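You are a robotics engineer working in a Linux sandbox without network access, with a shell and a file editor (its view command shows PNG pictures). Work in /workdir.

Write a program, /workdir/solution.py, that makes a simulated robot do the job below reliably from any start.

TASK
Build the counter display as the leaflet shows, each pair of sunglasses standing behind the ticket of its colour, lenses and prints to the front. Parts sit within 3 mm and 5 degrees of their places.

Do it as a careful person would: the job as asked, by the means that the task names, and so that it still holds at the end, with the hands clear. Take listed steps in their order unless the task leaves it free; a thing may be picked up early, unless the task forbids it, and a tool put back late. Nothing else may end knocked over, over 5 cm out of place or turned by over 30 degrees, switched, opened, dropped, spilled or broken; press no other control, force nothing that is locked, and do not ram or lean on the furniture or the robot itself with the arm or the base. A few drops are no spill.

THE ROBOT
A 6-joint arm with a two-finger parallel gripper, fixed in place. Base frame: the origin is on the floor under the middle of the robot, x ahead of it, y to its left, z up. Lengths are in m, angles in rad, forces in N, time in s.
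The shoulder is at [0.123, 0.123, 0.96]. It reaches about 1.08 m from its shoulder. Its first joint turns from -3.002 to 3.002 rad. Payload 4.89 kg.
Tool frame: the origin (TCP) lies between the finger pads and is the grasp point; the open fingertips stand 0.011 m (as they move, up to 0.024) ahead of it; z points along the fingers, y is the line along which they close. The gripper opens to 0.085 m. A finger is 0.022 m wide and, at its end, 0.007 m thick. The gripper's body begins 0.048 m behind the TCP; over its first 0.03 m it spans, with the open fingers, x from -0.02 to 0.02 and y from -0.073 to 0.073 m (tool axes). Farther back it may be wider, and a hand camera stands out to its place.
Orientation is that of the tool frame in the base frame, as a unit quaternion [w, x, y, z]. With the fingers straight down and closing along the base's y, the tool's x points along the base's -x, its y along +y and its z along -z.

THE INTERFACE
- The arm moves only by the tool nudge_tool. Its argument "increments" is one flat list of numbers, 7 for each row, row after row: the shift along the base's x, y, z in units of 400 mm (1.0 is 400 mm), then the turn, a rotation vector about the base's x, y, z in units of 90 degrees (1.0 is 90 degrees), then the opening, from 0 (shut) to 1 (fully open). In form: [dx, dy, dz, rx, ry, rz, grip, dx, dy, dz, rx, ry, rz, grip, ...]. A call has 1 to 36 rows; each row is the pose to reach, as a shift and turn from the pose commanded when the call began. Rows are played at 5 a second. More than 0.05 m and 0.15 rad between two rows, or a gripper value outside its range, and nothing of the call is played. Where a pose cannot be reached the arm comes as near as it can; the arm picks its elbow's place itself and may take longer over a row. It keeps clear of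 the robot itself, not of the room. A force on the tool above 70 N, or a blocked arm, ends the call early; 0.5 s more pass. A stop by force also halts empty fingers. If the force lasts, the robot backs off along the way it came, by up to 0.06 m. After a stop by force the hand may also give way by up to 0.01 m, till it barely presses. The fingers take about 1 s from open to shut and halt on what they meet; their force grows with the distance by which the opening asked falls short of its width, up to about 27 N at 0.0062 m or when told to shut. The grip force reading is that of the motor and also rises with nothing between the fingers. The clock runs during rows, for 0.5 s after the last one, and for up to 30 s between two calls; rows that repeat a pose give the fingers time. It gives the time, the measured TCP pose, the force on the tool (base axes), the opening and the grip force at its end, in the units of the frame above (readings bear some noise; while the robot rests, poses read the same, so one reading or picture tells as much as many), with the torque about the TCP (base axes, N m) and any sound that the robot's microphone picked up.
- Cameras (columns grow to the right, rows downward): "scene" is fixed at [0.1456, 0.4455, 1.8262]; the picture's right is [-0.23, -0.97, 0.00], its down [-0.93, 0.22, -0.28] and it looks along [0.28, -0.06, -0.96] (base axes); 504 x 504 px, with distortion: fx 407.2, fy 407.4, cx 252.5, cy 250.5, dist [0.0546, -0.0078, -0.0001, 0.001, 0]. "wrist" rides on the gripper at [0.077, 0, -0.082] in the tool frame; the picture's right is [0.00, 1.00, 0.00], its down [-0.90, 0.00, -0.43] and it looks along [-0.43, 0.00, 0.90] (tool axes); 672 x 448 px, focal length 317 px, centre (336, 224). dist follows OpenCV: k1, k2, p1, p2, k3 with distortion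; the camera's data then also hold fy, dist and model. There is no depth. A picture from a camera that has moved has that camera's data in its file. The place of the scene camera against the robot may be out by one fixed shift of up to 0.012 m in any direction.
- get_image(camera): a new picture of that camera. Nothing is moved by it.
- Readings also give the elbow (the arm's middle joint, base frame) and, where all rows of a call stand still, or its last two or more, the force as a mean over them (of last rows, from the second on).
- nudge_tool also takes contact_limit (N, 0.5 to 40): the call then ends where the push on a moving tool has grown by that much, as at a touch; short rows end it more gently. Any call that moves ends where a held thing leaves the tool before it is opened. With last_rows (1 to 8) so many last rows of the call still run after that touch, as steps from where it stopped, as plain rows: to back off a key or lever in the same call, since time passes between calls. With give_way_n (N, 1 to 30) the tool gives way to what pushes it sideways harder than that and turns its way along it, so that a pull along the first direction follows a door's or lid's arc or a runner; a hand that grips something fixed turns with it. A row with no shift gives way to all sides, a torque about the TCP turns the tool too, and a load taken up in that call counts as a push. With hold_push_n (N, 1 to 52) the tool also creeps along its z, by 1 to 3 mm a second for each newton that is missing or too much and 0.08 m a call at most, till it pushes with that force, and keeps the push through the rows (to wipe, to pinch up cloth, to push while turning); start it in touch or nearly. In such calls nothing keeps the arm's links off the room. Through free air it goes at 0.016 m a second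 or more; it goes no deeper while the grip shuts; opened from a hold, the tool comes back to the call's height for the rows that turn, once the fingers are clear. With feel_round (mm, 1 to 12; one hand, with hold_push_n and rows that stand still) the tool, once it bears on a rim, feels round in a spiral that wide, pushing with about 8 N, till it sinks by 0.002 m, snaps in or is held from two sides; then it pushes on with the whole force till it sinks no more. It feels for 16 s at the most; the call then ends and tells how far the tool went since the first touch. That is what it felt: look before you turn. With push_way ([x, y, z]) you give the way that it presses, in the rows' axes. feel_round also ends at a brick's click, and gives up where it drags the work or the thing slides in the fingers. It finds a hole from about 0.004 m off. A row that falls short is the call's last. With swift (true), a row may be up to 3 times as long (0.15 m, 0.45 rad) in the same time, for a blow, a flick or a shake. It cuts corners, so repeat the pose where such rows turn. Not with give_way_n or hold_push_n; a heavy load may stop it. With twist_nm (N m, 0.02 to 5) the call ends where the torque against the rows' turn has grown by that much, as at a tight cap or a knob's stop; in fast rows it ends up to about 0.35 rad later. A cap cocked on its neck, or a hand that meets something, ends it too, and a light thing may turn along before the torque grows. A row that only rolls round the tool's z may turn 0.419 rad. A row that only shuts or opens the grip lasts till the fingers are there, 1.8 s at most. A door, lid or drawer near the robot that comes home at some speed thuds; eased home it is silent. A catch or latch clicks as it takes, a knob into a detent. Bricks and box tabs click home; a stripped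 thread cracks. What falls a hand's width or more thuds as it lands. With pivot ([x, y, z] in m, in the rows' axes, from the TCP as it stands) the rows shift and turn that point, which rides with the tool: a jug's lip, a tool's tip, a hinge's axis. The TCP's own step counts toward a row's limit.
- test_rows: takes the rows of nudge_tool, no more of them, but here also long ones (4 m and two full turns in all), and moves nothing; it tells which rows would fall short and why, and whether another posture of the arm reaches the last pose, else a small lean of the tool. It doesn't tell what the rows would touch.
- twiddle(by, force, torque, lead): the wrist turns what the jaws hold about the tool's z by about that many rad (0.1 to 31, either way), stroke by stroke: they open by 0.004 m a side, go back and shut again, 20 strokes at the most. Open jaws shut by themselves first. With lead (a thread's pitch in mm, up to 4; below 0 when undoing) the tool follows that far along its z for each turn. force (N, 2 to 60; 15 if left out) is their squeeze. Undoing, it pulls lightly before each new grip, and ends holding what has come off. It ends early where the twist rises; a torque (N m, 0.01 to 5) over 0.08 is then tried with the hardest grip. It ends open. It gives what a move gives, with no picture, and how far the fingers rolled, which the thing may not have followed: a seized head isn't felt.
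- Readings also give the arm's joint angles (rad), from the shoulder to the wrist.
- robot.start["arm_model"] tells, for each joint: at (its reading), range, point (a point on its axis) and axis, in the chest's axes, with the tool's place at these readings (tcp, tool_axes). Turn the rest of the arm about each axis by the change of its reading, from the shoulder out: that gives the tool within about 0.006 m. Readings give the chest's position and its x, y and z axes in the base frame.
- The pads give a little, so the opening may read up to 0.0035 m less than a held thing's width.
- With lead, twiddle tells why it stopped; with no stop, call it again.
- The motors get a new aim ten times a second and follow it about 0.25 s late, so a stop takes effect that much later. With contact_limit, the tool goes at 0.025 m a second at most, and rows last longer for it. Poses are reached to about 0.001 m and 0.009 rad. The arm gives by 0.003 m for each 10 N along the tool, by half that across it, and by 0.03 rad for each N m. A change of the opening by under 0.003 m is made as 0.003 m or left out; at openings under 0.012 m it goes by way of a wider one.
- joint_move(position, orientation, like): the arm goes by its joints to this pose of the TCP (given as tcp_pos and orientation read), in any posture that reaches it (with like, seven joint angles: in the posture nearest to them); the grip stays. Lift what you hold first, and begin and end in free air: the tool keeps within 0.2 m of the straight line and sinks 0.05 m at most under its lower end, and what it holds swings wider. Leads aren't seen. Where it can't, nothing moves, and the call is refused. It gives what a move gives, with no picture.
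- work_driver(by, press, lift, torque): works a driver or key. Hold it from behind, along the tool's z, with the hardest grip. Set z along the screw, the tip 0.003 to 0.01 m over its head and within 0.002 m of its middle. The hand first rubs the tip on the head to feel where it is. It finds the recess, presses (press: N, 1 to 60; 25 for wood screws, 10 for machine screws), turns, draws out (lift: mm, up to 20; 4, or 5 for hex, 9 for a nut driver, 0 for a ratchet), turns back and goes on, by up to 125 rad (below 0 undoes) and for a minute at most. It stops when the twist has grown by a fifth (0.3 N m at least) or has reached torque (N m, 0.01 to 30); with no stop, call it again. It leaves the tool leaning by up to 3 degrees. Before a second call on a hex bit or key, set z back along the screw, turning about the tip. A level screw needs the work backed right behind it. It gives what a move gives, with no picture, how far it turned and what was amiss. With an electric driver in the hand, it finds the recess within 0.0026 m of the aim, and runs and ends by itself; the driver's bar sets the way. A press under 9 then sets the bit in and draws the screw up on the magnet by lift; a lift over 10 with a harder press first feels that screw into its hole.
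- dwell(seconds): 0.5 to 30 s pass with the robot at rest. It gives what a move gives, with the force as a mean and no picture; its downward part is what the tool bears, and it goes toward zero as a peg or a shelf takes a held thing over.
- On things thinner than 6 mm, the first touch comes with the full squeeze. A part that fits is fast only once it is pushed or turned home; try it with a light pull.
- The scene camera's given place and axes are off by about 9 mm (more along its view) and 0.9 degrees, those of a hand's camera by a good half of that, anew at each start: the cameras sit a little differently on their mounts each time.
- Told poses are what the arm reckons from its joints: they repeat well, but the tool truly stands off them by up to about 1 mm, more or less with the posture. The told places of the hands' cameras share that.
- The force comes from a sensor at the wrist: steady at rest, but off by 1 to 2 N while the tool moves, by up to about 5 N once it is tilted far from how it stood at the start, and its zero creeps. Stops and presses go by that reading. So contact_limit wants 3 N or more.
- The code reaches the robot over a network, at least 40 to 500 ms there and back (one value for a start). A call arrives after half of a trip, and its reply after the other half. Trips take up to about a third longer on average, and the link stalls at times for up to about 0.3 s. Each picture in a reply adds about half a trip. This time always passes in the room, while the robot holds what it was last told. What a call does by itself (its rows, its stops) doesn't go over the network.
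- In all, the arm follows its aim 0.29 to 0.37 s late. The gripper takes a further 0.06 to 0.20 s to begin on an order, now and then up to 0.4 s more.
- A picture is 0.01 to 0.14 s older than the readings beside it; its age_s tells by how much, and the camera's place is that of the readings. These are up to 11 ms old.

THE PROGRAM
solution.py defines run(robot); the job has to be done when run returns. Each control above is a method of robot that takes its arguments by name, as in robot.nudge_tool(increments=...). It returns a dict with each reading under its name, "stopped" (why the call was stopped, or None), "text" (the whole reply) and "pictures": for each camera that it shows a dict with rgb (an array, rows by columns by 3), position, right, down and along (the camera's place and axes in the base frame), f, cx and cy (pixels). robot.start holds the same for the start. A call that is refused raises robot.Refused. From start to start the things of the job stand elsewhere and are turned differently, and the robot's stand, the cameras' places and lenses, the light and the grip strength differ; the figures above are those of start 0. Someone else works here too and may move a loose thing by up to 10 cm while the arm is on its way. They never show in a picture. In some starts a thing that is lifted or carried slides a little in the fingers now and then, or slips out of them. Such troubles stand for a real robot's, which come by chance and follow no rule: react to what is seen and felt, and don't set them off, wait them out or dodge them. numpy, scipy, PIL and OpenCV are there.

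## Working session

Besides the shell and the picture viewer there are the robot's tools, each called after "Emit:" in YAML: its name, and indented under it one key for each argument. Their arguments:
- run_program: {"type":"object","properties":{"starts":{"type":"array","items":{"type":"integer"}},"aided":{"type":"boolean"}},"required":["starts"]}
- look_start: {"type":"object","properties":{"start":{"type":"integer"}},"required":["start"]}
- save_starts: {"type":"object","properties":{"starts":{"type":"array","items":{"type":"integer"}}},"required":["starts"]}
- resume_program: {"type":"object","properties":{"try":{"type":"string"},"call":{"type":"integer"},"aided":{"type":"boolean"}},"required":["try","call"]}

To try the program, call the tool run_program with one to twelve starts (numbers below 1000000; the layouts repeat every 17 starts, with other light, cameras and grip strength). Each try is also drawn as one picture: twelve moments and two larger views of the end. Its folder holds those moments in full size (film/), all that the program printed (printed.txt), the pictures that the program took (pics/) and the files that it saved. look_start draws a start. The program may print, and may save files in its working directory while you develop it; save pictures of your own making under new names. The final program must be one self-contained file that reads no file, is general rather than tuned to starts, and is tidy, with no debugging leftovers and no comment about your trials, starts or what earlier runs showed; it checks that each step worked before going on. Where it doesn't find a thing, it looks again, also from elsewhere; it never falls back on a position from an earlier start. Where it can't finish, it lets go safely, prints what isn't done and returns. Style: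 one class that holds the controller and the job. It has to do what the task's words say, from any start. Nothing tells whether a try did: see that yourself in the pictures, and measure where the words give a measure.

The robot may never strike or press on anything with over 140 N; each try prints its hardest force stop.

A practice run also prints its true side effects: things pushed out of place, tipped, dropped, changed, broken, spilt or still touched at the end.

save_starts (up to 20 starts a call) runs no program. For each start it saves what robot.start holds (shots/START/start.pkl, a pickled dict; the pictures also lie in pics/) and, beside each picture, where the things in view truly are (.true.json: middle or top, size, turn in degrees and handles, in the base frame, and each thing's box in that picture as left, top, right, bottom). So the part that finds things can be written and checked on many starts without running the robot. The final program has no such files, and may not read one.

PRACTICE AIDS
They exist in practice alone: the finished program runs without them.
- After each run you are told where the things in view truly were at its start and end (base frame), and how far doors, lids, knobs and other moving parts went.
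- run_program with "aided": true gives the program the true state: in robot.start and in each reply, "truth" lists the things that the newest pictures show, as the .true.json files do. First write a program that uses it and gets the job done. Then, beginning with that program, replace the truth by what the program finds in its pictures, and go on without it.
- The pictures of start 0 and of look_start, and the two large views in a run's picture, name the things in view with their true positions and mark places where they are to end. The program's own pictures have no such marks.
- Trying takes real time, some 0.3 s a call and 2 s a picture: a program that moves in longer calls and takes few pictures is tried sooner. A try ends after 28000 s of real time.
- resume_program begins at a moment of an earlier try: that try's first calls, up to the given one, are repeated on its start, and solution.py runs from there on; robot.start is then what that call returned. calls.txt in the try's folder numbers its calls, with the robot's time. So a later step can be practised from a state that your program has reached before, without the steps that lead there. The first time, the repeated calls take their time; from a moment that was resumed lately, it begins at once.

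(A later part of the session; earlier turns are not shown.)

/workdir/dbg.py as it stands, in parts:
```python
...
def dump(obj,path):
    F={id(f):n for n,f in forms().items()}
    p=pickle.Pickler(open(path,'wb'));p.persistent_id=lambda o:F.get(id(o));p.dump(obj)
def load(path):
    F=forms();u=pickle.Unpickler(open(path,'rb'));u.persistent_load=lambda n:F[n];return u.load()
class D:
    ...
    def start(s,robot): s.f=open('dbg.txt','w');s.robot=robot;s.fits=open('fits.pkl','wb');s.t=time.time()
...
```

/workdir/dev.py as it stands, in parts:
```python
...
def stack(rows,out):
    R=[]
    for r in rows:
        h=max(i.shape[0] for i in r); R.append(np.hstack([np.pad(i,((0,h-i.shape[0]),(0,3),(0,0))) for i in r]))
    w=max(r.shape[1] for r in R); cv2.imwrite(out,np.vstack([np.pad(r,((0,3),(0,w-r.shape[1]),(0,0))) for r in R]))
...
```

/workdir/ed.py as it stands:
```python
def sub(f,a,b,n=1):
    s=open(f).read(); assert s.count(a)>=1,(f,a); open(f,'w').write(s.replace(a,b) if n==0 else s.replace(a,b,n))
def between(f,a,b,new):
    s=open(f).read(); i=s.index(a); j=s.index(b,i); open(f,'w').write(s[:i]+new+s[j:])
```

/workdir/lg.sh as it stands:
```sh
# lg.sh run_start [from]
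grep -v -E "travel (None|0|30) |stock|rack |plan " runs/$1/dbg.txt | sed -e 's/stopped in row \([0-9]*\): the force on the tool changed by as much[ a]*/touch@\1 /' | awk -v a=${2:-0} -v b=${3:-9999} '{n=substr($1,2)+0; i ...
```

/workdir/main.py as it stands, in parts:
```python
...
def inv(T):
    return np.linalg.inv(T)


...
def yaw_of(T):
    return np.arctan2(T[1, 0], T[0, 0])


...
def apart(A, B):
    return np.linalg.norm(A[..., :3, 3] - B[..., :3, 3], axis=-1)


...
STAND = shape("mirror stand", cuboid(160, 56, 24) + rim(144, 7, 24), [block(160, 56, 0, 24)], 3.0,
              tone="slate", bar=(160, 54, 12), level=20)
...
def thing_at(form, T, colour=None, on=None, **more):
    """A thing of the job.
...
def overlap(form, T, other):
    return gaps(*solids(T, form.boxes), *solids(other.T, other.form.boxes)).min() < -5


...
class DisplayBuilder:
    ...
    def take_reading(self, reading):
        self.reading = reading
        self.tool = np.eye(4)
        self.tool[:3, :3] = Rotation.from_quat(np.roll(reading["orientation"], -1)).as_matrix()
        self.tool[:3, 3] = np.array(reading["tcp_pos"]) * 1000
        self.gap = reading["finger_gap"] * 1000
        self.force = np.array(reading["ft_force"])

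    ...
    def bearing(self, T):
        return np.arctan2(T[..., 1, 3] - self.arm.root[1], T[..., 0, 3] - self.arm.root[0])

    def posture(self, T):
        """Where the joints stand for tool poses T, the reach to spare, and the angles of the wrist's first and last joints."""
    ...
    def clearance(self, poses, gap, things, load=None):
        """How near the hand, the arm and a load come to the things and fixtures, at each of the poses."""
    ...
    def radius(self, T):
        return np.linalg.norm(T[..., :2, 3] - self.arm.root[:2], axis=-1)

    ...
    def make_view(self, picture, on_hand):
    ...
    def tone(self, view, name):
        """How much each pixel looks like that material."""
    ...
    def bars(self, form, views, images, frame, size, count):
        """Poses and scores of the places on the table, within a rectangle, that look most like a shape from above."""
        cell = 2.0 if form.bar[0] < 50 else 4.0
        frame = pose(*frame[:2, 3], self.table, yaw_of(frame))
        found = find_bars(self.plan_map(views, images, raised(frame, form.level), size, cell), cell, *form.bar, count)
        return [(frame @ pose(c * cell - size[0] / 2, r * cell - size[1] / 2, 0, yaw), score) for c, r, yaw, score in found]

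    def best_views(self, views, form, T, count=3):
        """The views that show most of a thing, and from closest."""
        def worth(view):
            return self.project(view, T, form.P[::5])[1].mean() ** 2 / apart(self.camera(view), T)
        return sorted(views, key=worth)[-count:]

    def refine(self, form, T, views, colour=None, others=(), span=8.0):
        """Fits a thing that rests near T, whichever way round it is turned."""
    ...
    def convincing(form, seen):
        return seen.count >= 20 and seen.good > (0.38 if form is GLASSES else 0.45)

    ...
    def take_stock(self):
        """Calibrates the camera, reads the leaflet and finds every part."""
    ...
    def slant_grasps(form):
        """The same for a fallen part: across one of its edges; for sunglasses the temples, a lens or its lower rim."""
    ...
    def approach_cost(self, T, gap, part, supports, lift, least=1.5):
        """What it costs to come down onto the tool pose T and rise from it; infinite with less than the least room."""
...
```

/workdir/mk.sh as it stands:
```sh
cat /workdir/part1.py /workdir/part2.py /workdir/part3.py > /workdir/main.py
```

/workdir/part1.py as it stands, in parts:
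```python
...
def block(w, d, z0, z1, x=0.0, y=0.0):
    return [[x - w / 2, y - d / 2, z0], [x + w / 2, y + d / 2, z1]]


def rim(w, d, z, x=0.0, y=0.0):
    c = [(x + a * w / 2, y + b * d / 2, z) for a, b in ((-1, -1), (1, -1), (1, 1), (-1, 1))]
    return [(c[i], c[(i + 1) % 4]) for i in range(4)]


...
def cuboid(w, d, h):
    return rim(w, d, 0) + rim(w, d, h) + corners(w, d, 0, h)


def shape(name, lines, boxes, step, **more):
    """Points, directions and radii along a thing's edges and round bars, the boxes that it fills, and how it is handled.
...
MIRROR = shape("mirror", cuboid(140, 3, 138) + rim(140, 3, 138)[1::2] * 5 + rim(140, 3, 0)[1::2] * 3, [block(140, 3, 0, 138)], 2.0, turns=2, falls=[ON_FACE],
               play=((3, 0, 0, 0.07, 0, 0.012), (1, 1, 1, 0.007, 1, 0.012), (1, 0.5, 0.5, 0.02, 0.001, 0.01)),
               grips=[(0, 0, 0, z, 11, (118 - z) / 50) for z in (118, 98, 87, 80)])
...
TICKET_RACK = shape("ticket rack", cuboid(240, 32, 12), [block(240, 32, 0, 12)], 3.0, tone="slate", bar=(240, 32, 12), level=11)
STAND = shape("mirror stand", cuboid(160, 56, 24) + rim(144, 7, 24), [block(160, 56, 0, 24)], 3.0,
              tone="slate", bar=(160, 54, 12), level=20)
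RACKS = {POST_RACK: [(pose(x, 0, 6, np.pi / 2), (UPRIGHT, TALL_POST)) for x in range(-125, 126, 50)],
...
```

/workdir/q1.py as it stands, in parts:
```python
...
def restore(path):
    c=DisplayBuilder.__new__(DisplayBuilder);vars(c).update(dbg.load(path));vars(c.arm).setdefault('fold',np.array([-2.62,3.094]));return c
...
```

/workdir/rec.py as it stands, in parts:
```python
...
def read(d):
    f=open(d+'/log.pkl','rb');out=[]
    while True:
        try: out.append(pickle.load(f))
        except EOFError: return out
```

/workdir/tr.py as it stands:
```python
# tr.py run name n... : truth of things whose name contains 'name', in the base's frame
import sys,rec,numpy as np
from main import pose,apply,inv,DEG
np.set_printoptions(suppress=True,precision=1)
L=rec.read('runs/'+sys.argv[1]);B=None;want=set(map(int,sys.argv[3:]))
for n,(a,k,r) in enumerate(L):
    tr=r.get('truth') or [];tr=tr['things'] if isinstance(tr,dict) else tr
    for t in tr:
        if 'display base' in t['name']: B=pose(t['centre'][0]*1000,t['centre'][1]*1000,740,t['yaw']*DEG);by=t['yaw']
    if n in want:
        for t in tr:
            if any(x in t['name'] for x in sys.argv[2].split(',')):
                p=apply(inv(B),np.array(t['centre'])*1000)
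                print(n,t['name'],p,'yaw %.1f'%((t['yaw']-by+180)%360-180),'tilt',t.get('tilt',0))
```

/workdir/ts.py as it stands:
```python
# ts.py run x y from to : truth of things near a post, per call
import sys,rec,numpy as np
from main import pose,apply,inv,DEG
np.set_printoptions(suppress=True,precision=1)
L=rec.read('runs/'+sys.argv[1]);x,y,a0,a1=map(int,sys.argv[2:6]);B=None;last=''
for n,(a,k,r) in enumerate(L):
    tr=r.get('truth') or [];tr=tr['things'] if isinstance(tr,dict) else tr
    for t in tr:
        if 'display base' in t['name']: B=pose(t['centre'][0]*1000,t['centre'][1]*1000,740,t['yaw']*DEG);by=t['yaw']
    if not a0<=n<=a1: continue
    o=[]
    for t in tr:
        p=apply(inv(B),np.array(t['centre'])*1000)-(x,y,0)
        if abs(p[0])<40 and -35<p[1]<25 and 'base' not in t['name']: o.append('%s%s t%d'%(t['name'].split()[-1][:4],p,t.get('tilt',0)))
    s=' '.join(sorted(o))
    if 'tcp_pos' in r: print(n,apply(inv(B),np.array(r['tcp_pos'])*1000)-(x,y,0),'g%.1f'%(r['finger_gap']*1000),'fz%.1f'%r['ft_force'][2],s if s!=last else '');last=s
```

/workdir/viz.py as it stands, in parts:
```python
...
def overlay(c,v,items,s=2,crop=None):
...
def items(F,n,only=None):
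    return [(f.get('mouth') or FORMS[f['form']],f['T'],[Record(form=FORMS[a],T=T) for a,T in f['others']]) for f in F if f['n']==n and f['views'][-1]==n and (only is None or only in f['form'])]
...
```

```bash
cd /workdir; python3 ts.py 039_start88 -75 74 45 56 | cut -c1-150; python3 tr.py 039_start88 upright 39 42 43 45 47 49 53 55 2>&1 | head -20;  python3 viz.py runs/039_start84 1 2 101 103 110 112 114 121
```

```text
46 [ -2.6  -1.5 207.7] g19.9 fz-0.3 
48 [ -1.5  -0.9 187.2] g19.9 fz-0.2 
50 [ -2.9  -0.5 186.8] g19.9 fz-0.6 
51 [ -1.8  -1.8 182.5] g19.9 fz-1.0 
52 [ -2.   -1.  181.6] g19.9 fz-0.3 
53 [ -1.9  -0.6 179.3] g19.9 fz1.2 
54 [ -1.9  -1.4 182.8] g19.9 fz-0.9 
56 [ -2.   -1.2 195. ] g19.9 fz-1.2 
```

View /workdir/v/a.png

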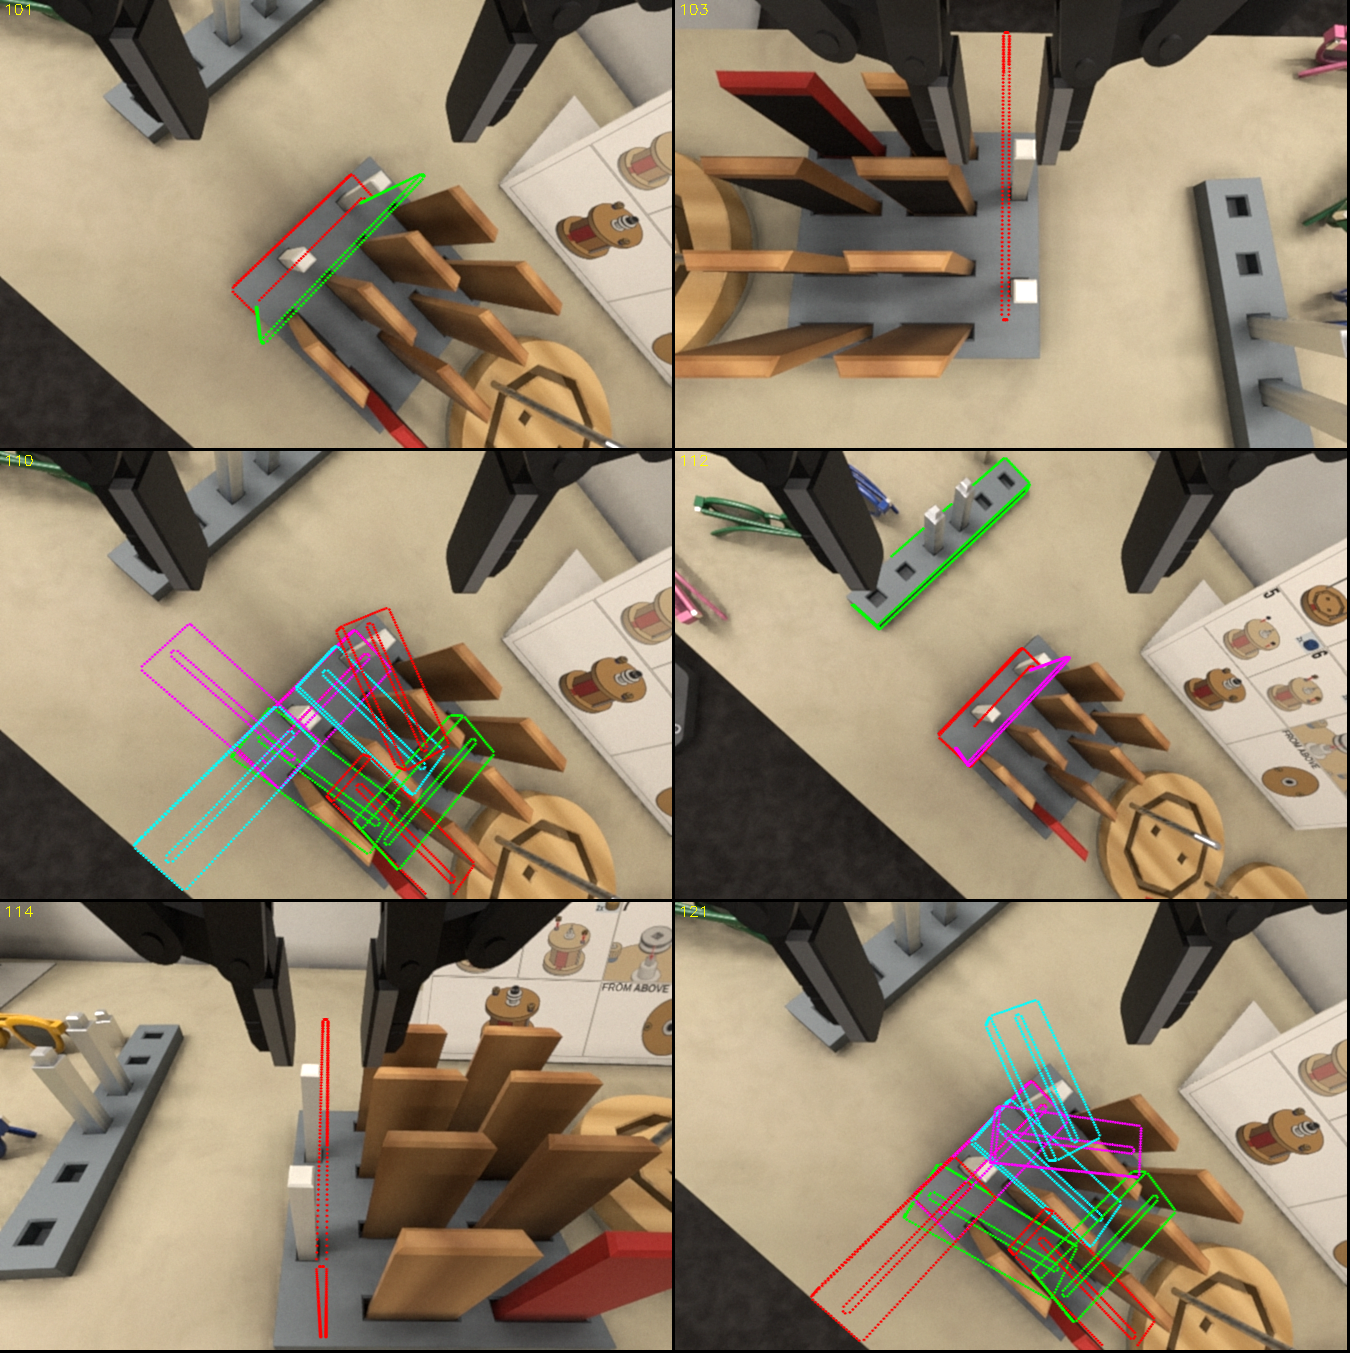

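```bash
cd /workdir; sh lg.sh 039_start84 0 36 | cut -c1-700 | grep -v travel; cat q1.py | head -40; ls *.py | tr '\n' ' '; python3 viz.py runs/039_start84 1 3 22:- 24:- 26:- 28:- 30:- 32:- 34:- 2>&1 | tail -1; python3 viz.py runs/039_start84 0.8 3 23 25 27 29 31 33 35
```

```text
#35 edge 1.00
#35 spare 46.8
#35 ===== upright None [-75.0 74.0 6.00]
from viz import *
import dbg
def restore(path):
    c=DisplayBuilder.__new__(DisplayBuilder);vars(c).update(dbg.load(path));vars(c.arm).setdefault('fold',np.array([-2.62,3.094]));return c
if __name__=='__main__':
    c=restore('runs/010_start36/state95.pkl');part=[t for t in c.things if t.form is MIRROR][0];seat=c.seats[2]
    print(c.radius(part.T),part.T)
    for cost,G,w in c.grasps(MIRROR)[:40]:
        goal=c.base.T@seat.at
        print('%.1f'%cost,G[:3,3],'%.0f'%np.degrees(np.arccos(-G[2,2])),[ (round(float(c.posture(T).spare)),round(float(c.posture(T).roll),1)) for T in (part.T@G,raised(part.T@G,48),raised(goal@G,158),raised(goal@pose(yaw=np.pi)@G,158))],
          c.approach_cost(part.T@G,w+14,part,[part.on],48),[c.approach_cost(goal@pose(yaw=y)@G,w+7,part,[c.base],158) for y in (0,np.pi)])
ch.py core.py dbg.py dev.py e1.py e10.py e11.py e2.py e3.py e4.py e5.py e6.py e7.py e8.py e9.py ed.py exp1.py explore.py fin.py final.py g1.py g2.py g3.py g4.py g5.py g6.py ge.py gr.py h1.py h2.py h3.py h4.py h5.py hset.py k1.py k2.py m1.py m2.py m3.py m4.py m5.py m6.py m7.py main.py main_v1.py mont.py off.py p1.py p1_v2.py p1_v3.py p1_v4.py p1_v5.py p1_v6.py p1_v7.py p1_v8.py p1_v9.py p2.py p2_v2.py p2_v3.py p2_v4.py p2_v5.py p2_v6.py p2_v7.py p2_v8.py p2_v9.py p3_v2.py p3_v3.py p3_v4.py p3_v5.py p3_v6.py p3_v7.py p3_v8.py p3_v9.py part1.py part2.py part3.py q1.py rec.py rw.py safe_035.py show.py sm.py solution.py stage.py t1.py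 t10.py t11.py t12.py t13.py t14.py t15.py t16.py t17.py t18.py t19.py t2.py t20.py t21.py t22.py t23.py t24.py t3.py t4.py t5.py t6.py t7.py t8.py t9.py te.py tl.py tr.py truth.py ts.py viz.py wrapper.py y1.py y2.py z1.py z2.py zh.py KeyError: 22
```

```bash
cd /workdir; cat rec.py dbg.py; grep -n "stock\|rack\|plan" runs/039_start84/dbg.txt | head -40 | cut -c1-900; python3 - <<'EOF'
import rec
L=rec.read('runs/039_start84');print([n for n,(a,k,r) in enumerate(L[:40]) if a=='get_image'])
EOF
```

```text
import pickle,sys
class Rec:
    def __init__(s,robot): s._r=robot; s.start=robot.start; s.Refused=robot.Refused; s.f=open('log.pkl','wb'); pickle.dump(('start',{},robot.start),s.f); s.n=0
    def __getattr__(s,name):
        def call(**kw):
            r=getattr(s._r,name)(**kw); s.n+=1; pickle.dump((name,kw,r),s.f); s.f.flush(); return r
        return call
def read(d):
    f=open(d+'/log.pkl','rb');out=[]
    while True:
        try: out.append(pickle.load(f))
        except EOFError: return out
import numpy as np,pickle,time,io
def forms():
    import main
    return {f.name:f for f in vars(main).values() if isinstance(f,main.Record) and hasattr(f,'P')}
def dump(obj,path):
    F={id(f):n for n,f in forms().items()}
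    p=pickle.Pickler(open(path,'wb'));p.persistent_id=lambda o:F.get(id(o));p.dump(obj)
def load(path):
    F=forms();u=pickle.Unpickler(open(path,'rb'));u.persistent_load=lambda n:F[n];return u.load()
class D:
    f=None;robot=None;fits=None;echo=False
    def start(s,robot): s.f=open('dbg.txt','w');s.robot=robot;s.fits=open('fits.pkl','wb');s.t=time.time()
    def fmt(s,x):
        if isinstance(x,np.ndarray): return '['+' '.join(s.fmt(v) for v in x)+']'
        if isinstance(x,(list,tuple)): return '('+' '.join(s.fmt(v) for v in x)+')'
        if isinstance(x,(float,np.floating)): return ('%.2f'%x if abs(x)<10 else '%.1f'%x)
        return str(x)
    def __call__(s,*a):
        t='#%d '%(s.robot.n if s.robot else 0)+' '.join(s.fmt(x) for x in a)
        if s.f: s.f.write(t+'\n');s.f.flush()
        if s.echo: print(t)
    def move(s,c,goal,options):
        r=c.reading
        snd=[l[:90] for l in r['text'].split('\n') if 'reach' in l or 'sound' in l or 'heard' in l]
        if r['stopped'] or snd: s('  move',str(r['stopped'])[:60],c.tool[:3,3]-goal[:3,3],'gap',c.gap,'F',c.force,snd)
    def view(s,c,v): v.n=s.robot.n if s.robot else 0
    def state(s,c):
        if s.f:
            dump({k:v for k,v in vars(c).items() if k not in('robot','reading')},'state%d.pkl'%s.robot.n);pickle.dump(dict(cast=c.cast),open('state.pkl','wb'))
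    def fit(s,c,form,res,views,others):
        if s.fits: pickle.dump(dict(n=s.robot.n,form=form.name,T=res.T,good=res.good,count=res.count,eye=c.eye,views=[v.n for v in views],others=[(o.form.name,o.T) for o in others]),s.fits);s.fits.flush()
DBG=D()
10:#21 plan (blue yellow pink green) [[-0.06 0.10] [0.06 -0.13] [0.13 0.08] [-0.13 -0.05]]
18:#35 rack ticket 0.88 True
19:#35 rack ticket 0.84 True
20:#35 rack ticket 0.83 True
21:#35 rack ticket 0.74 True
22:#35 rack tall post 0.66 True
23:#35 rack upright 0.63 True
24:#35 rack upright 0.63 True
25:#35 rack tall post 0.60 True
26:#35 rack tall post 0.53 False
27:#35 rack tall post 0.39 False
28:#35 rack tall post 0.23 False
29:#35 rack upright 0.22 False
30:#35 rack tall post 0.21 False
31:#35 rack upright 0.19 False
32:#35 rack mirror 0.18 True
33:#35 rack upright 0.08 False
34:#35 rack upright 0.08 False
36:#35 stock ((base None [-0.00 0.00]) (post rack None [424.0 8.00]) (ticket rack None [-14.0 -239.0]) (mirror stand None [630.0 -108.0]) (header None [-87.0 -168.0]) (cradle None [-282.0 90.0]) (cradle None [-301.0 -140.0]) (cradle None [-365.0 -229.0]) (cradle None [-321.0 -37.0]) (ticket pink [-103.0 -242.0]) (ticket green [77.0 -235.0]) (ticket yellow [-43.0 -240.0]) (ticket blue [17.0 -238.0]) (tall post None [423.0 -16.0]) (upright None [420.0 135.0]) (upright None [422.0 84.0]) (tall post None [423.0 32.0]) (mirror None [630.0 -111.0]) (sunglasses pink [266.0 -254.0]) (sunglasses yellow [258.0 136.0]) (sunglasses blue [291.0 -39.0]) (sunglasses green [302.0 -144.0]) (short post None [155.0 -201.0]) (short post None [364.0 142.0]))
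[3, 5, 7, 9, 11, 14, 17, 19, 21, 23, 25, 27, 29, 31, 33, 35, 37, 39]
```

View /workdir/v/a.png

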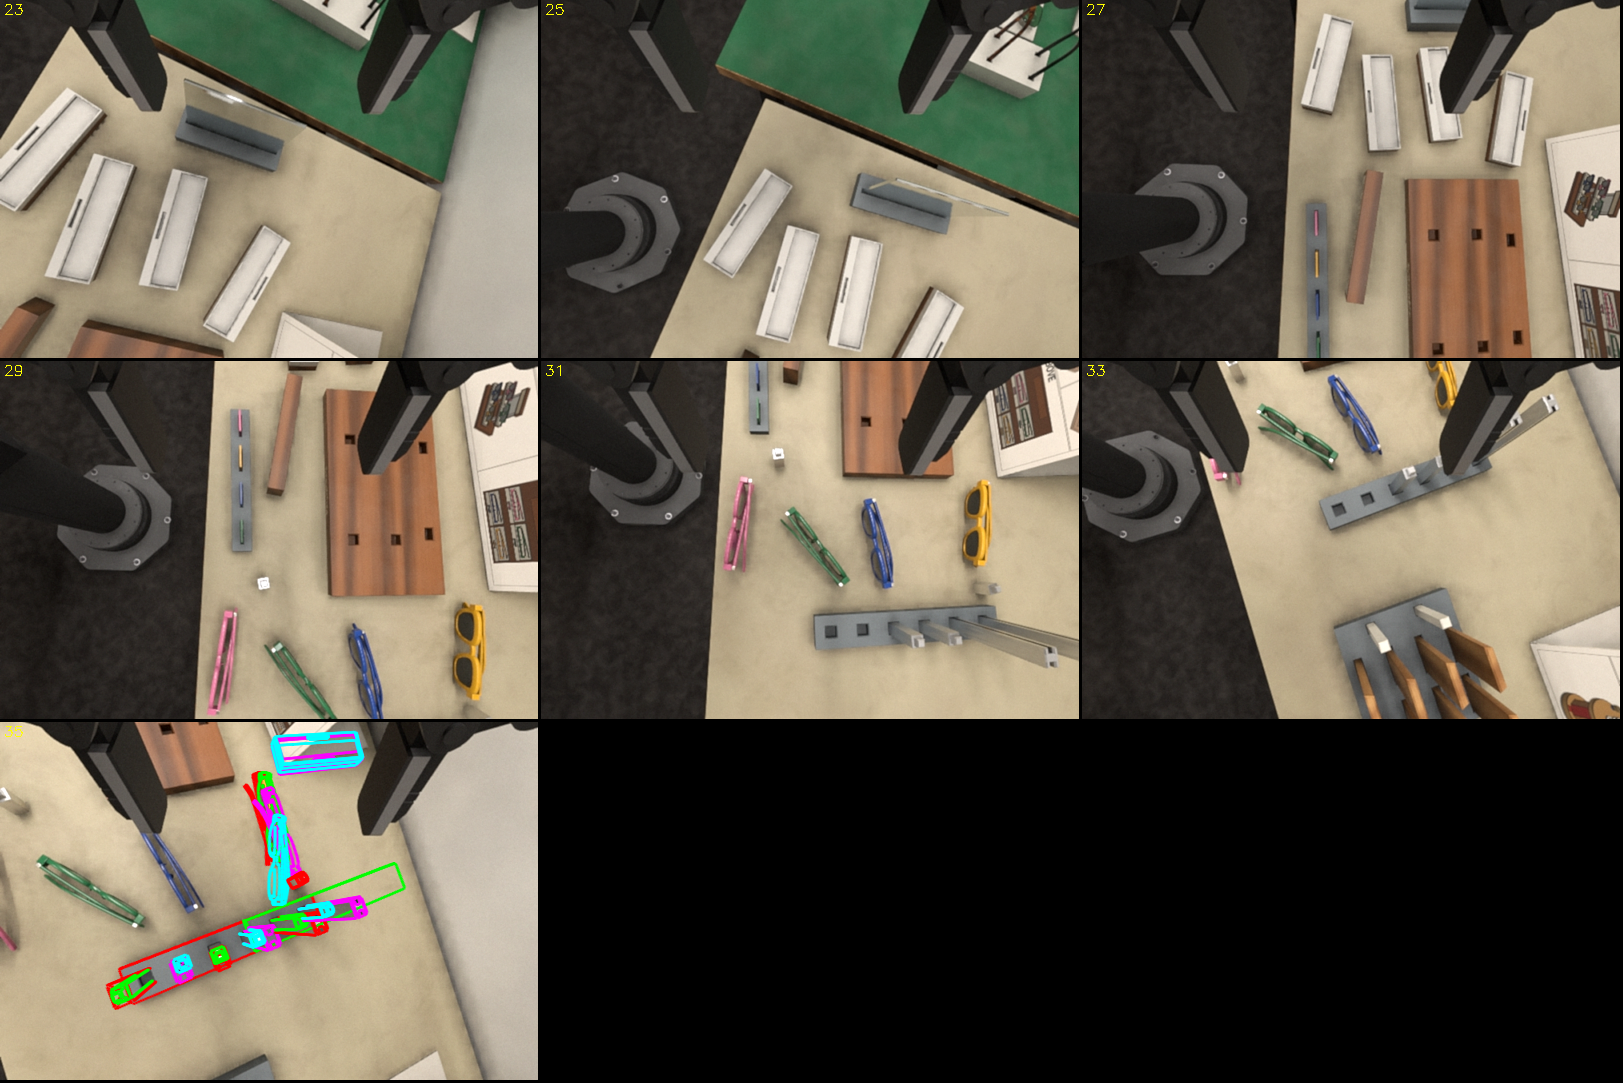

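```bash
cd /workdir; cat > rp.py <<'EOF'
# rp.py runs... : replay stock-taking from the log, print margins of the finds
import sys,glob,pickle,time,numpy as np,main,dbg
from main import *
class Replay:
    class Refused(Exception): pass
    def __init__(s,d):
        s.f=open(d+'/log.pkl','rb');s.start=pickle.load(s.f)[2];s.last=s.start;s.n=0
    def next_picture(s):
        while True:
            a,k,r=pickle.load(s.f);s.n+=1
            if a=='get_image': return r
            s.last=r
class C(DisplayBuilder):
    def travel(s,*a,**k): pass
    def move(s,*a,**k): return True
    def look(s,*a,**k):
        r=s.robot.next_picture();s.take_reading(s.robot.last)
        return s.make_view(r['pictures']['wrist'],True)
def replay(d,cls=C):
    c=cls(Replay(d));c.take_stock();return c
if __name__=='__main__':
    class D(C):
        def find(s,form,views,frame,size,count,colour=None,others=()):
            found=[]
            for T,score in s.bars(form,views,[s.tone(v,colour or form.tone) for v in views],frame,size,count+8):
                if score>0.15 and len(found)<count+2 and not any(overlap(form,T,o) for o in others):
                    seen=s.refine(form,T,s.best_views(views,form,T),colour,others)
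                    if form.name in WATCH: print('   ',form.name,(inv(frame)@seen.T)[:2,3].round(),'score %.2f good %.2f n %d'%(score,seen.good,seen.count))
                    if s.convincing(form,seen): found.append(thing_at(form,seen.T,colour,worth=seen.good*score))
            kept=[]
            for t in sorted(found,key=lambda t:-t.worth):
                if not any(overlap(form,t.T,o) for o in kept): kept.append(t)
            return kept[:count]
    WATCH=sys.argv[1].split(',')
    for d in [d for a in sys.argv[2:] for d in sorted(glob.glob('runs/'+a+'*'))]:
        print(d);replay(d,D)
EOF
time python3 rp.py 'mirror stand' 039_start84 039_start81 039_start83 2>&1 | head -40
```

```text
runs/039_start84
    mirror stand [-474.   10.] score 0.83 good 0.34 n 814
    mirror stand [630. -88.] score 0.61 good 0.49 n 349
    mirror stand [ 585. -144.] score 0.24 good 0.05 n 486
    mirror stand [ 622. -199.] score 0.24 good 0.13 n 332
    mirror stand [627.  10.] score 0.24 good 0.07 n 505
runs/039_start81
    mirror stand [-454.    4.] score 0.80 good 0.71 n 814
    mirror stand [630. -32.] score 0.28 good 0.12 n 463
    mirror stand [ -56. -342.] score 0.21 good 0.16 n 791
    mirror stand [-453.  101.] score 0.20 good 0.26 n 1020
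    mirror stand [-505.   54.] score 0.20 good 0.26 n 1020
runs/039_start83
    mirror stand [-460.   39.] score 0.87 good 0.63 n 922
    mirror stand [645. -41.] score 0.32 good 0.14 n 406
    mirror stand [-422.  -20.] score 0.21 good 0.15 n 768
    mirror stand [-393.   74.] score 0.20 good 0.14 n 994
    mirror stand [-485.  -54.] score 0.20 good 0.31 n 677
real	0m48.103s
user	1m11.364s
sys	0m0.743s
```

```bash
cd /workdir; cat > r1.py <<'EOF'
from rp import *
from viz import overlay,stack
class Stop(Exception): pass
class D(C):
    def find(s,form,views,frame,size,count,colour=None,others=()):
        if form is STAND:
            T,score=s.bars(form,views,[s.tone(v,colour or form.tone) for v in views],frame,size,count+8)[0]
            V=s.best_views(views,form,T);seen=s.refine(form,T,V,colour,others)
            print((inv(T)@seen.T)[:3,3],np.degrees(yaw_of(inv(T)@seen.T)),seen.good,s.table)
            ims=[]
            for v in V:
                v.n=0;ims+=[overlay(s,v,[(form,seen.T,[])],4,20)]
            cv2.imwrite('v/a.png',stack(ims,2));raise Stop
        return super().find(form,views,frame,size,count,colour,others)
try: replay('runs/039_start84',D)
except Stop: pass
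EOF
python3 r1.py; sed -n 1,30p dev.py | grep -A8 "def stack"
```

```text
[ 2.07  0.25 -0.47] 1.6816864698206413 0.3415233415233415 739.0886925528295Traceback (most recent call last):
  File "/workdir/r1.py", line 15, in <module>
    try: replay('runs/039_start84',D)
         ~~~~~~^^^^^^^^^^^^^^^^^^^^^^
  File "/workdir/rp.py", line 20, in replay
    c=cls(Replay(d));c.take_stock();return c
                     ~~~~~~~~~~~~^^
  File "/workdir/main.py", line 1049, in take_stock
    self.things += self.find(form, views, bench @ pose(0, -20), (1300, 720), count, colour, self.things)
                   ~~~~~~~~~^^^^^^^^^^^^^^^^^^^^^^^^^^^^^^^^^^^^^^^^^^^^^^^^^^^^^^^^^^^^^^^^^^^^^^^^^^^^
  File "/workdir/r1.py", line 13, in find
    cv2.imwrite('v/a.png',stack(ims,2));raise Stop
                          ~~~~~^^^^^^^
  File "/workdir/dev.py", line 79, in stack
    h=max(i.shape[0] for i in r); R.append(np.hstack([np.pad(i,((0,h-i.shape[0]),(0,3),(0,0))) for i in r]))
                                                      ~~~~~~^^^^^^^^^^^^^^^^^^^^^^^^^^^^^^^^^^
    pad_width = _as_pairs(pad_width, array.ndim, as_index=True)
    return np.broadcast_to(x, (ndim, 2)).tolist()
           ~~~~~~~~~~~~~~~^^^^^^^^^^^^^^
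    return _broadcast_to(array, shape, subok=subok, readonly=True)
    it = np.nditer(
        (array,), flags=['multi_index', 'refs_ok', 'zerosize_ok'] + extras,
        op_flags=['readonly'], itershape=shape, order='C')
ValueError: operands could not be broadcast together with remapped shapes [original->remapped]: (3,2)  and requested shape (2,2)
```

```bash
cd /workdir; sed -i 's/stack(ims,2)/stack([ims[:2],ims[2:]])/' r1.py; python3 r1.py
```

```text
[ 2.07  0.25 -0.47] 1.6816864698206413 0.3415233415233415 739.0886925528295Traceback (most recent call last):
  File "/workdir/r1.py", line 15, in <module>
    try: replay('runs/039_start84',D)
         ~~~~~~^^^^^^^^^^^^^^^^^^^^^^
  File "/workdir/rp.py", line 20, in replay
    c=cls(Replay(d));c.take_stock();return c
                     ~~~~~~~~~~~~^^
  File "/workdir/main.py", line 1049, in take_stock
    self.things += self.find(form, views, bench @ pose(0, -20), (1300, 720), count, colour, self.things)
                   ~~~~~~~~~^^^^^^^^^^^^^^^^^^^^^^^^^^^^^^^^^^^^^^^^^^^^^^^^^^^^^^^^^^^^^^^^^^^^^^^^^^^^
  File "/workdir/r1.py", line 13, in find
    cv2.imwrite('v/a.png',stack([ims[:2],ims[2:]]));raise Stop
                          ~~~~~^^^^^^^^^^^^^^^^^^^
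TypeError: stack() missing 1 required positional argument: 'out'
```

```bash
cd /workdir; sed -i "s/cv2.imwrite('v\/a.png',stack(\[ims\[:2\],ims\[2:\]\]))/stack([ims[:2],ims[2:]],'v\/a.png')/" r1.py; python3 r1.py; ls -la v/a.png
```

```text
[ 2.07  0.25 -0.47] 1.6816864698206413 0.3415233415233415 739.0886925528295
-rw-r--r-- 1 agent agent 730842 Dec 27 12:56 v/a.png
```

View /workdir/v/a.png

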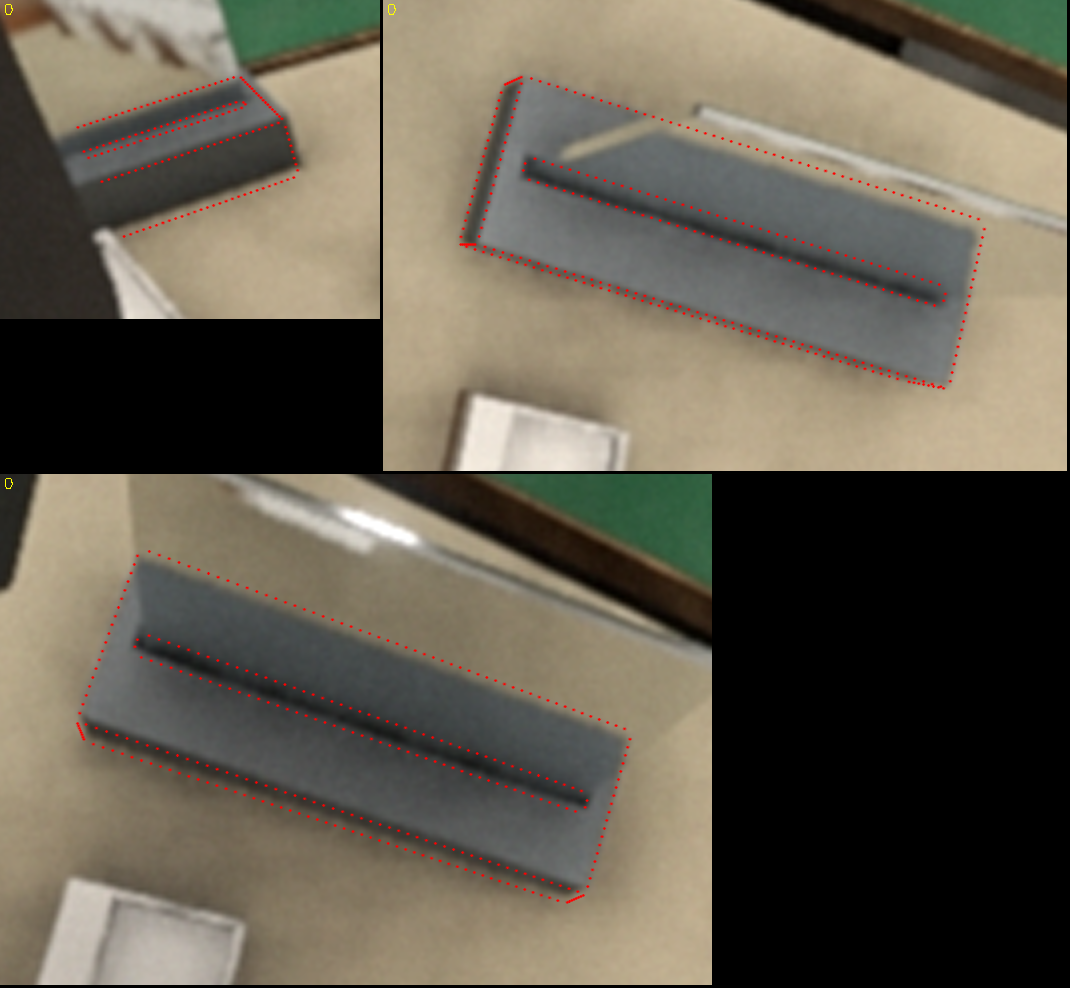

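```bash
cd /workdir; python3 - <<'EOF'
from ed import *
sub('part1.py','''STAND = shape("mirror stand", cuboid(160, 56, 24) + rim(144, 7, 24), [block(160, 56, 0, 24)], 3.0,
              tone="slate", bar=(160, 54, 12), level=20)''','''STAND = shape("mirror stand", cuboid(160, 56, 24) + rim(144, 7, 24), [block(160, 56, 0, 24)], 3.0,
              screens=np.array([block(160, 56, 0, 24), block(140, 3, 0, 144)]), tone="slate", bar=(160, 54, 12), level=20)''')
EOF
sh mk.sh; cat > r2.py <<'EOF'
from rp import *
import os
class D(C):
    def find(s,form,views,frame,size,count,colour=None,others=()):
        found=[];allc=[]
        for T,score in s.bars(form,views,[s.tone(v,colour or form.tone) for v in views],frame,size,count+8):
            if score>0.15 and len(found)<count+2 and not any(overlap(form,T,o) for o in others):
                seen=s.refine(form,T,s.best_views(views,form,T),colour,others)
                t=thing_at(form,seen.T,colour,worth=seen.good*score,good=seen.good,score=score,count=seen.count);allc.append(t)
                if s.convincing(form,seen): found.append(t)
        kept=[]
        for t in sorted(found,key=lambda t:-t.worth):
            if not any(overlap(form,t.T,o) for o in kept): kept.append(t)
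        kept=kept[:count]
        for t in allc:
            LOG.append(dict(form=form.name,colour=colour,kept=any(t is k for k in kept),near=any(overlap(form,t.T,k) for k in kept),score=t.score,good=t.good,count=t.count,uv=(inv(frame)@t.T)[:2,3],T=t.T))
        return kept
    def fit_seated(s,part,views):
        r=super().fit_seated(part,views)
        if part.form is MIRROR: LOG.append(dict(form='mirror',colour=None,kept=True,near=True,score=r.worth,good=r.good,count=r.count,uv=np.zeros(2),T=r.T))
        return r
runs={}
for d in sorted(glob.glob('runs/*_start*')):
    try:
        r=Replay(d)
        if r.start['time_s']<1 and os.path.getsize(d+'/log.pkl')>2e7: runs[int(d.split('start')[1])]=d
    except Exception: pass
os.makedirs('st',exist_ok=True)
for i,(n,d) in enumerate(sorted(runs.items(),reverse=True)):
    if i%2!=int(sys.argv[1]): continue
    LOG=[]
    try: replay(d,D)
    except Exception as e: print(d,'ERR',repr(e)[:80],flush=True)
    pickle.dump(LOG,open('st/%d.pkl'%n,'wb'))
EOF
export OMP_NUM_THREADS=1 OPENBLAS_NUM_THREADS=1; (timeout 1500 python3 r2.py 0 > r2a.txt 2>&1 &) ; (timeout 1500 python3 r2.py 1 > r2b.txt 2>&1 &); sleep 5; sh lg.sh 039_start83 204 250 | cut -c1-260
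```

```text
#204 base 0.85 355 [0.23 -0.18 0.09] 0.02
#204 placed short post 357 (0.93 0.59 [-0.56 -0.47 0.12] [0.07 -0.07 0.35]) (0.93 0.59 [-0.56 -0.47 0.12] [0.07 -0.07 0.35])
#204 ===== short post None [85.0 -56.0 6.00]
#206 grasp 6.41 [0.00 0.00 45.4] 0.00 38.0
#208 pregrasp 0.83 212 [0.52 -0.13 -0.08] [0.00 0.00 0.44]
#211 gripped 16.1 16.0 [-0.20 -0.20 0.60] [-0.22 0.14 0.20]
#212 anchor 0.86 130 [-0.20 0.13 0.00] -0.00
#213   move stopped in row 6: the held thing left the tool; the commande [0.30 0.00 -0.70] gap 10.0 F [-0.90 -0.50 0.40] ()
#213 SETBACK the short post left the fingers
#213 ===== short post None [85.0 -56.0 6.00]
#220 NOTE recover (0.62 0.61 603 None [19.5 -28.8 -14.0] [-1.00 0.00 0.00]) (0.60 0.53 608 None [19.5 -28.8 -13.7] [-1.00 0.00 0.00])
#220 NOTE stand up 11.4 [-1.00 0.00 0.00] [523.2 -81.4] [[0.83 0.56 0.00] [-22.3 -19.1 18.0]]
#220 grasp 5.44 [-22.3 -19.1 18.0] 90.0 54.0
#223 pregrasp 0.63 144 [-0.07 0.21 0.15] [1.24 -0.00 -0.00]
#226 gripped 36.0 36.0 [-0.10 0.40 3.20] [0.08 0.31 -0.41]
#227 anchor 0.32 69 [0.00 0.29 -0.24] -0.00
#229 held short post  (0.36 0.36 [0.09 -0.11 0.12] -0.00) (0.53 0.36 [1.40 0.00 0.20] -3.64) 
#232 held short post  (0.40 0.29 [0.13 -0.32 0.12] -0.00) (0.54 0.39 [1.50 -0.08 0.20] -3.58) 
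#233   move touch@20 [0.42 -0.33 6.26] gap 36.0 F [0.70 -1.10 2.10] ()
#233 rested [0.70 -1.10 2.10] [-0.41 0.64 0.11]
#235 ===== short post None [85.0 -56.0 6.00]
#242 NOTE recover (0.67 0.57 600 None [2.29 0.15 0.50] [-1.00 0.00 0.00]) (0.66 0.57 600 None [2.28 0.12 0.51] [-1.00 0.00 0.00]) (0.68 0.51 601 None [2.17 0.17 0.88] [-1
#242 NOTE stand up 8.65 [-1.00 0.00 0.00] [519.9 -82.4] [[1.00 0.00 0.00] [-22.1 -4.50 18.0]]
#242 grasp 4.55 [-22.1 -4.50 18.0] 90.0 54.0
#244 pregrasp 0.71 197 [-0.02 0.29 0.11] [0.49 -0.00 -0.00]
#247 gripped 45.6 36.0 [-0.70 -0.20 0.50] [0.11 0.43 0.28]
#249 SETBACK the fingers did not get hold of the short post
#249 ===== short post None [85.0 -56.0 6.00]
```

```bash
cd /workdir; ls runs/039_start83/state*.pkl | tr '\n' ' '; cat > u1.py <<'EOF'
from q1 import *
c=restore('runs/039_start83/state235.pkl');part=[t for t in c.things if t.form is SHORT_POST and t.astray][0]
print(c.radius(part.T),(inv(c.bench.T)@part.T)[:3],c.bench.low,c.bench.high,np.degrees(c.bearing(part.T)-yaw_of(c.bench.T)))
for t in c.things:
    if apart(t.T,part.T)<250: print(t.form.name,(inv(c.bench.T)@t.T)[:3,3])
for cost,G,w in c.slant_grasps(part.form):
    T=part.T@G
    if T[2,2]<-.5 and abs(T[2,1])<.6 and G[2,2]<-.4: 
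        p=c.posture(T);print('%.1f'%cost,w,G[:3,2],'spare %.0f roll %.1f fold %.1f'%(p.spare,p.roll,p.fold),[c.approach_cost(T,w+s,part,[],30,-6) for s in(18,9)],c.clearance(T[None],w+9,[t for t in c.things if t is not part]))
EOF
python3 u1.py | cut -c1-200 | head -40
```

```text
runs/039_start83/state.pkl runs/039_start83/state109.pkl runs/039_start83/state135.pkl runs/039_start83/state157.pkl runs/039_start83/state181.pkl runs/039_start83/state204.pkl runs/039_start83/state213.pkl runs/039_start83/state235.pkl runs/039_start83/state249.pkl runs/039_start83/state269.pkl runs/039_start83/state278.pkl runs/039_start83/state304.pkl runs/039_start83/state324.pkl runs/039_start83/state33.pkl runs/039_start83/state344.pkl runs/039_start83/state366.pkl runs/039_start83/state391.pkl runs/039_start83/state413.pkl runs/039_start83/state441.pkl runs/039_start83/state454.pkl runs/039_start83/state488.pkl runs/039_start83/state516.pkl runs/039_start83/state522.pkl runs/039_start83/state545.pkl runs/039_start83/state56.pkl runs/039_start83/state569.pkl runs/039_start83/state590.pkl runs/039_start83/state614.pkl runs/039_start83/state640.pkl runs/039_start83/state646.pkl runs/039_start83/state81.pkl 713.952724356321 [[  0.     0.89   0.45 523.2 ]
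 [  0.     0.45  -0.89 -81.41]
 [ -1.     0.     0.     8.  ]] [-508.14 -260.98] [550.3  239.57] 60.71249052308626
post rack [439.65 -67.38  -0.51]
sunglasses [ 323.74 -201.34    0.43]
sunglasses [315.46  11.86  -0.27]
sunglasses [ 285.42 -142.51   -0.4 ]
short post [523.2  -81.41   8.  ]
2.9 16.0 [ 0.83  0.   -0.56] spare 295 roll 1.7 fold 1.0 [inf, inf] [-14.29]
4.7 16.0 [ 0.83  0.   -0.56] spare 295 roll 1.7 fold 1.0 [inf, inf] [-14.29]
1.8 16.0 [ 0.83  0.   -0.56] spare 294 roll 1.7 fold 1.0 [inf, inf] [-16.08]
3.5 16.0 [ 0.83  0.   -0.56] spare 294 roll 1.7 fold 1.0 [inf, inf] [-15.14]
0.8 16.0 [ 0.83  0.   -0.56] spare 290 roll 1.8 fold 1.0 [inf, inf] [-15.7]
2.5 16.0 [ 0.83  0.   -0.56] spare 290 roll 1.8 fold 1.0 [inf, inf] [-15.7]
1.9 16.0 [ 0.83  0.   -0.56] spare 287 roll 1.8 fold 1.0 [inf, inf] [-14.59]
3.7 16.0 [ 0.83  0.   -0.56] spare 289 roll 1.8 fold 1.0 [inf, inf] [-15.12]
2.9 16.0 [ 0.74  0.   -0.67] spare 305 roll 1.7 fold 1.1 [inf, inf] [-32.7]
4.7 16.0 [ 0.74  0.   -0.67] spare 305 roll 1.7 fold 1.1 [inf, inf] [-32.7]
1.8 16.0 [ 0.74  0.   -0.67] spare 303 roll 1.7 fold 1.1 [inf, inf] [-30.46]
3.5 16.0 [ 0.74  0.   -0.67] spare 303 roll 1.7 fold 1.1 [inf, inf] [-30.46]
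0.8 16.0 [ 0.74  0.   -0.67] spare 300 roll 1.7 fold 1.1 [inf, inf] [-26.42]
2.5 16.0 [ 0.74  0.   -0.67] spare 300 roll 1.7 fold 1.1 [inf, inf] [-26.42]
1.9 16.0 [ 0.74  0.   -0.67] spare 297 roll 1.7 fold 1.1 [inf, inf] [-22.69]
3.7 16.0 [ 0.74  0.   -0.67] spare 298 roll 1.7 fold 1.1 [inf, inf] [-24.26]
2.9 16.0 [ 0.83  0.   -0.56] spare 295 roll -1.4 fold 1.0 [inf, inf] [-14.29]
4.7 16.0 [ 0.83  0.   -0.56] spare 295 roll -1.4 fold 1.0 [inf, inf] [-14.29]
1.8 16.0 [ 0.83  0.   -0.56] spare 294 roll -1.4 fold 1.0 [inf, inf] [-16.08]
3.5 16.0 [ 0.83  0.   -0.56] spare 294 roll -1.4 fold 1.0 [inf, inf] [-15.14]
0.8 16.0 [ 0.83  0.   -0.56] spare 290 roll -1.4 fold 1.0 [inf, inf] [-15.7]
2.5 16.0 [ 0.83  0.   -0.56] spare 290 roll -1.4 fold 1.0 [inf, inf] [-15.7]
1.9 16.0 [ 0.83  0.   -0.56] spare 287 roll -1.4 fold 1.0 [inf, inf] [-14.59]
3.7 16.0 [ 0.83  0.   -0.56] spare 289 roll -1.4 fold 1.0 [inf, inf] [-15.12]
2.9 16.0 [ 0.74  0.   -0.67] spare 305 roll -1.4 fold 1.1 [inf, inf] [-32.7]
4.7 16.0 [ 0.74  0.   -0.67] spare 305 roll -1.4 fold 1.1 [inf, inf] [-32.7]
1.8 16.0 [ 0.74  0.   -0.67] spare 303 roll -1.4 fold 1.1 [inf, inf] [-30.46]
3.5 16.0 [ 0.74  0.   -0.67] spare 303 roll -1.4 fold 1.1 [inf, inf] [-30.46]
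0.8 16.0 [ 0.74  0.   -0.67] spare 300 roll -1.4 fold 1.1 [inf, inf] [-26.42]
2.5 16.0 [ 0.74  0.   -0.67] spare 300 roll -1.4 fold 1.1 [inf, inf] [-26.42]
1.9 16.0 [ 0.74  0.   -0.67] spare 297 roll -1.4 fold 1.1 [inf, inf] [-22.69]
3.7 16.0 [ 0.74  0.   -0.67] spare 298 roll -1.4 fold 1.1 [inf, inf] [-24.26]
```

```bash
cd /workdir; python3 - <<'EOF'
import glob,collections,numpy as np
S=collections.defaultdict(list)
for d in sorted(glob.glob('runs/02[3-9]*')+glob.glob('runs/03*')):
    cur=None;fallen=False
    try: lines=open(d+'/dbg.txt').read().splitlines()
    except: continue
    for l in lines:
        w=l.split()
        if len(w)<2: continue
        if w[1]=='=====': cur=w[2];fallen=False
        if 'stand up' in l: fallen=True
        if w[1]=='pregrasp' and cur: S[cur+'*'*fallen].append(float(w[2]))
for k,v in S.items(): v=np.sort(v);print(k,len(v),v[:14],'med',np.median(v))
EOF
cat r2a.txt r2b.txt; ls st | wc -l
```

```text
the 14 [0.73 0.78 0.85 0.86 0.86 0.86 0.88 0.89 0.9  0.9  0.94 0.96 0.96 1.  ] med 0.885
tall 48 [0.87 0.88 0.88 0.89 0.89 0.89 0.89 0.89 0.9  0.9  0.9  0.9  0.9  0.91] med 0.93
tall* 2 [0.73 0.91] med 0.8200000000000001
ticket 98 [0.76 0.78 0.8  0.8  0.81 0.84 0.85 0.86 0.87 0.87 0.87 0.87 0.87 0.88] med 0.94
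sunglasses* 44 [0.49 0.49 0.52 0.52 0.54 0.54 0.56 0.56 0.56 0.56 0.56 0.57 0.57 0.57] med 0.59
header 21 [0.79 0.81 0.83 0.86 0.88 0.88 0.88 0.89 0.9  0.9  0.91 0.92 0.94 0.95] med 0.91
cradle 93 [0.13 0.19 0.72 0.78 0.78 0.8  0.8  0.82 0.83 0.83 0.83 0.84 0.84 0.86] med 0.92
sunglasses 98 [0.   0.   0.23 0.46 0.72 0.75 0.76 0.77 0.77 0.77 0.78 0.78 0.78 0.78] med 0.84
upright 46 [0.55 0.67 0.68 0.69 0.71 0.72 0.73 0.74 0.74 0.75 0.75 0.75 0.77 0.77] med 0.825
mirror 27 [0.01 0.03 0.06 0.08 0.11 0.13 0.15 0.16 0.63 0.68 0.71 0.71 0.71 0.77] med 0.77
short 43 [0.71 0.71 0.73 0.73 0.74 0.75 0.77 0.78 0.79 0.8  0.8  0.81 0.81 0.81] med 0.84
ticket* 11 [0.48 0.72 0.78 0.86 0.89 0.95 0.97 0.97 0.98 0.99 1.  ] med 0.95
short* 7 [0.   0.63 0.71 0.72 0.75 0.82 0.82] med 0.72
10
```

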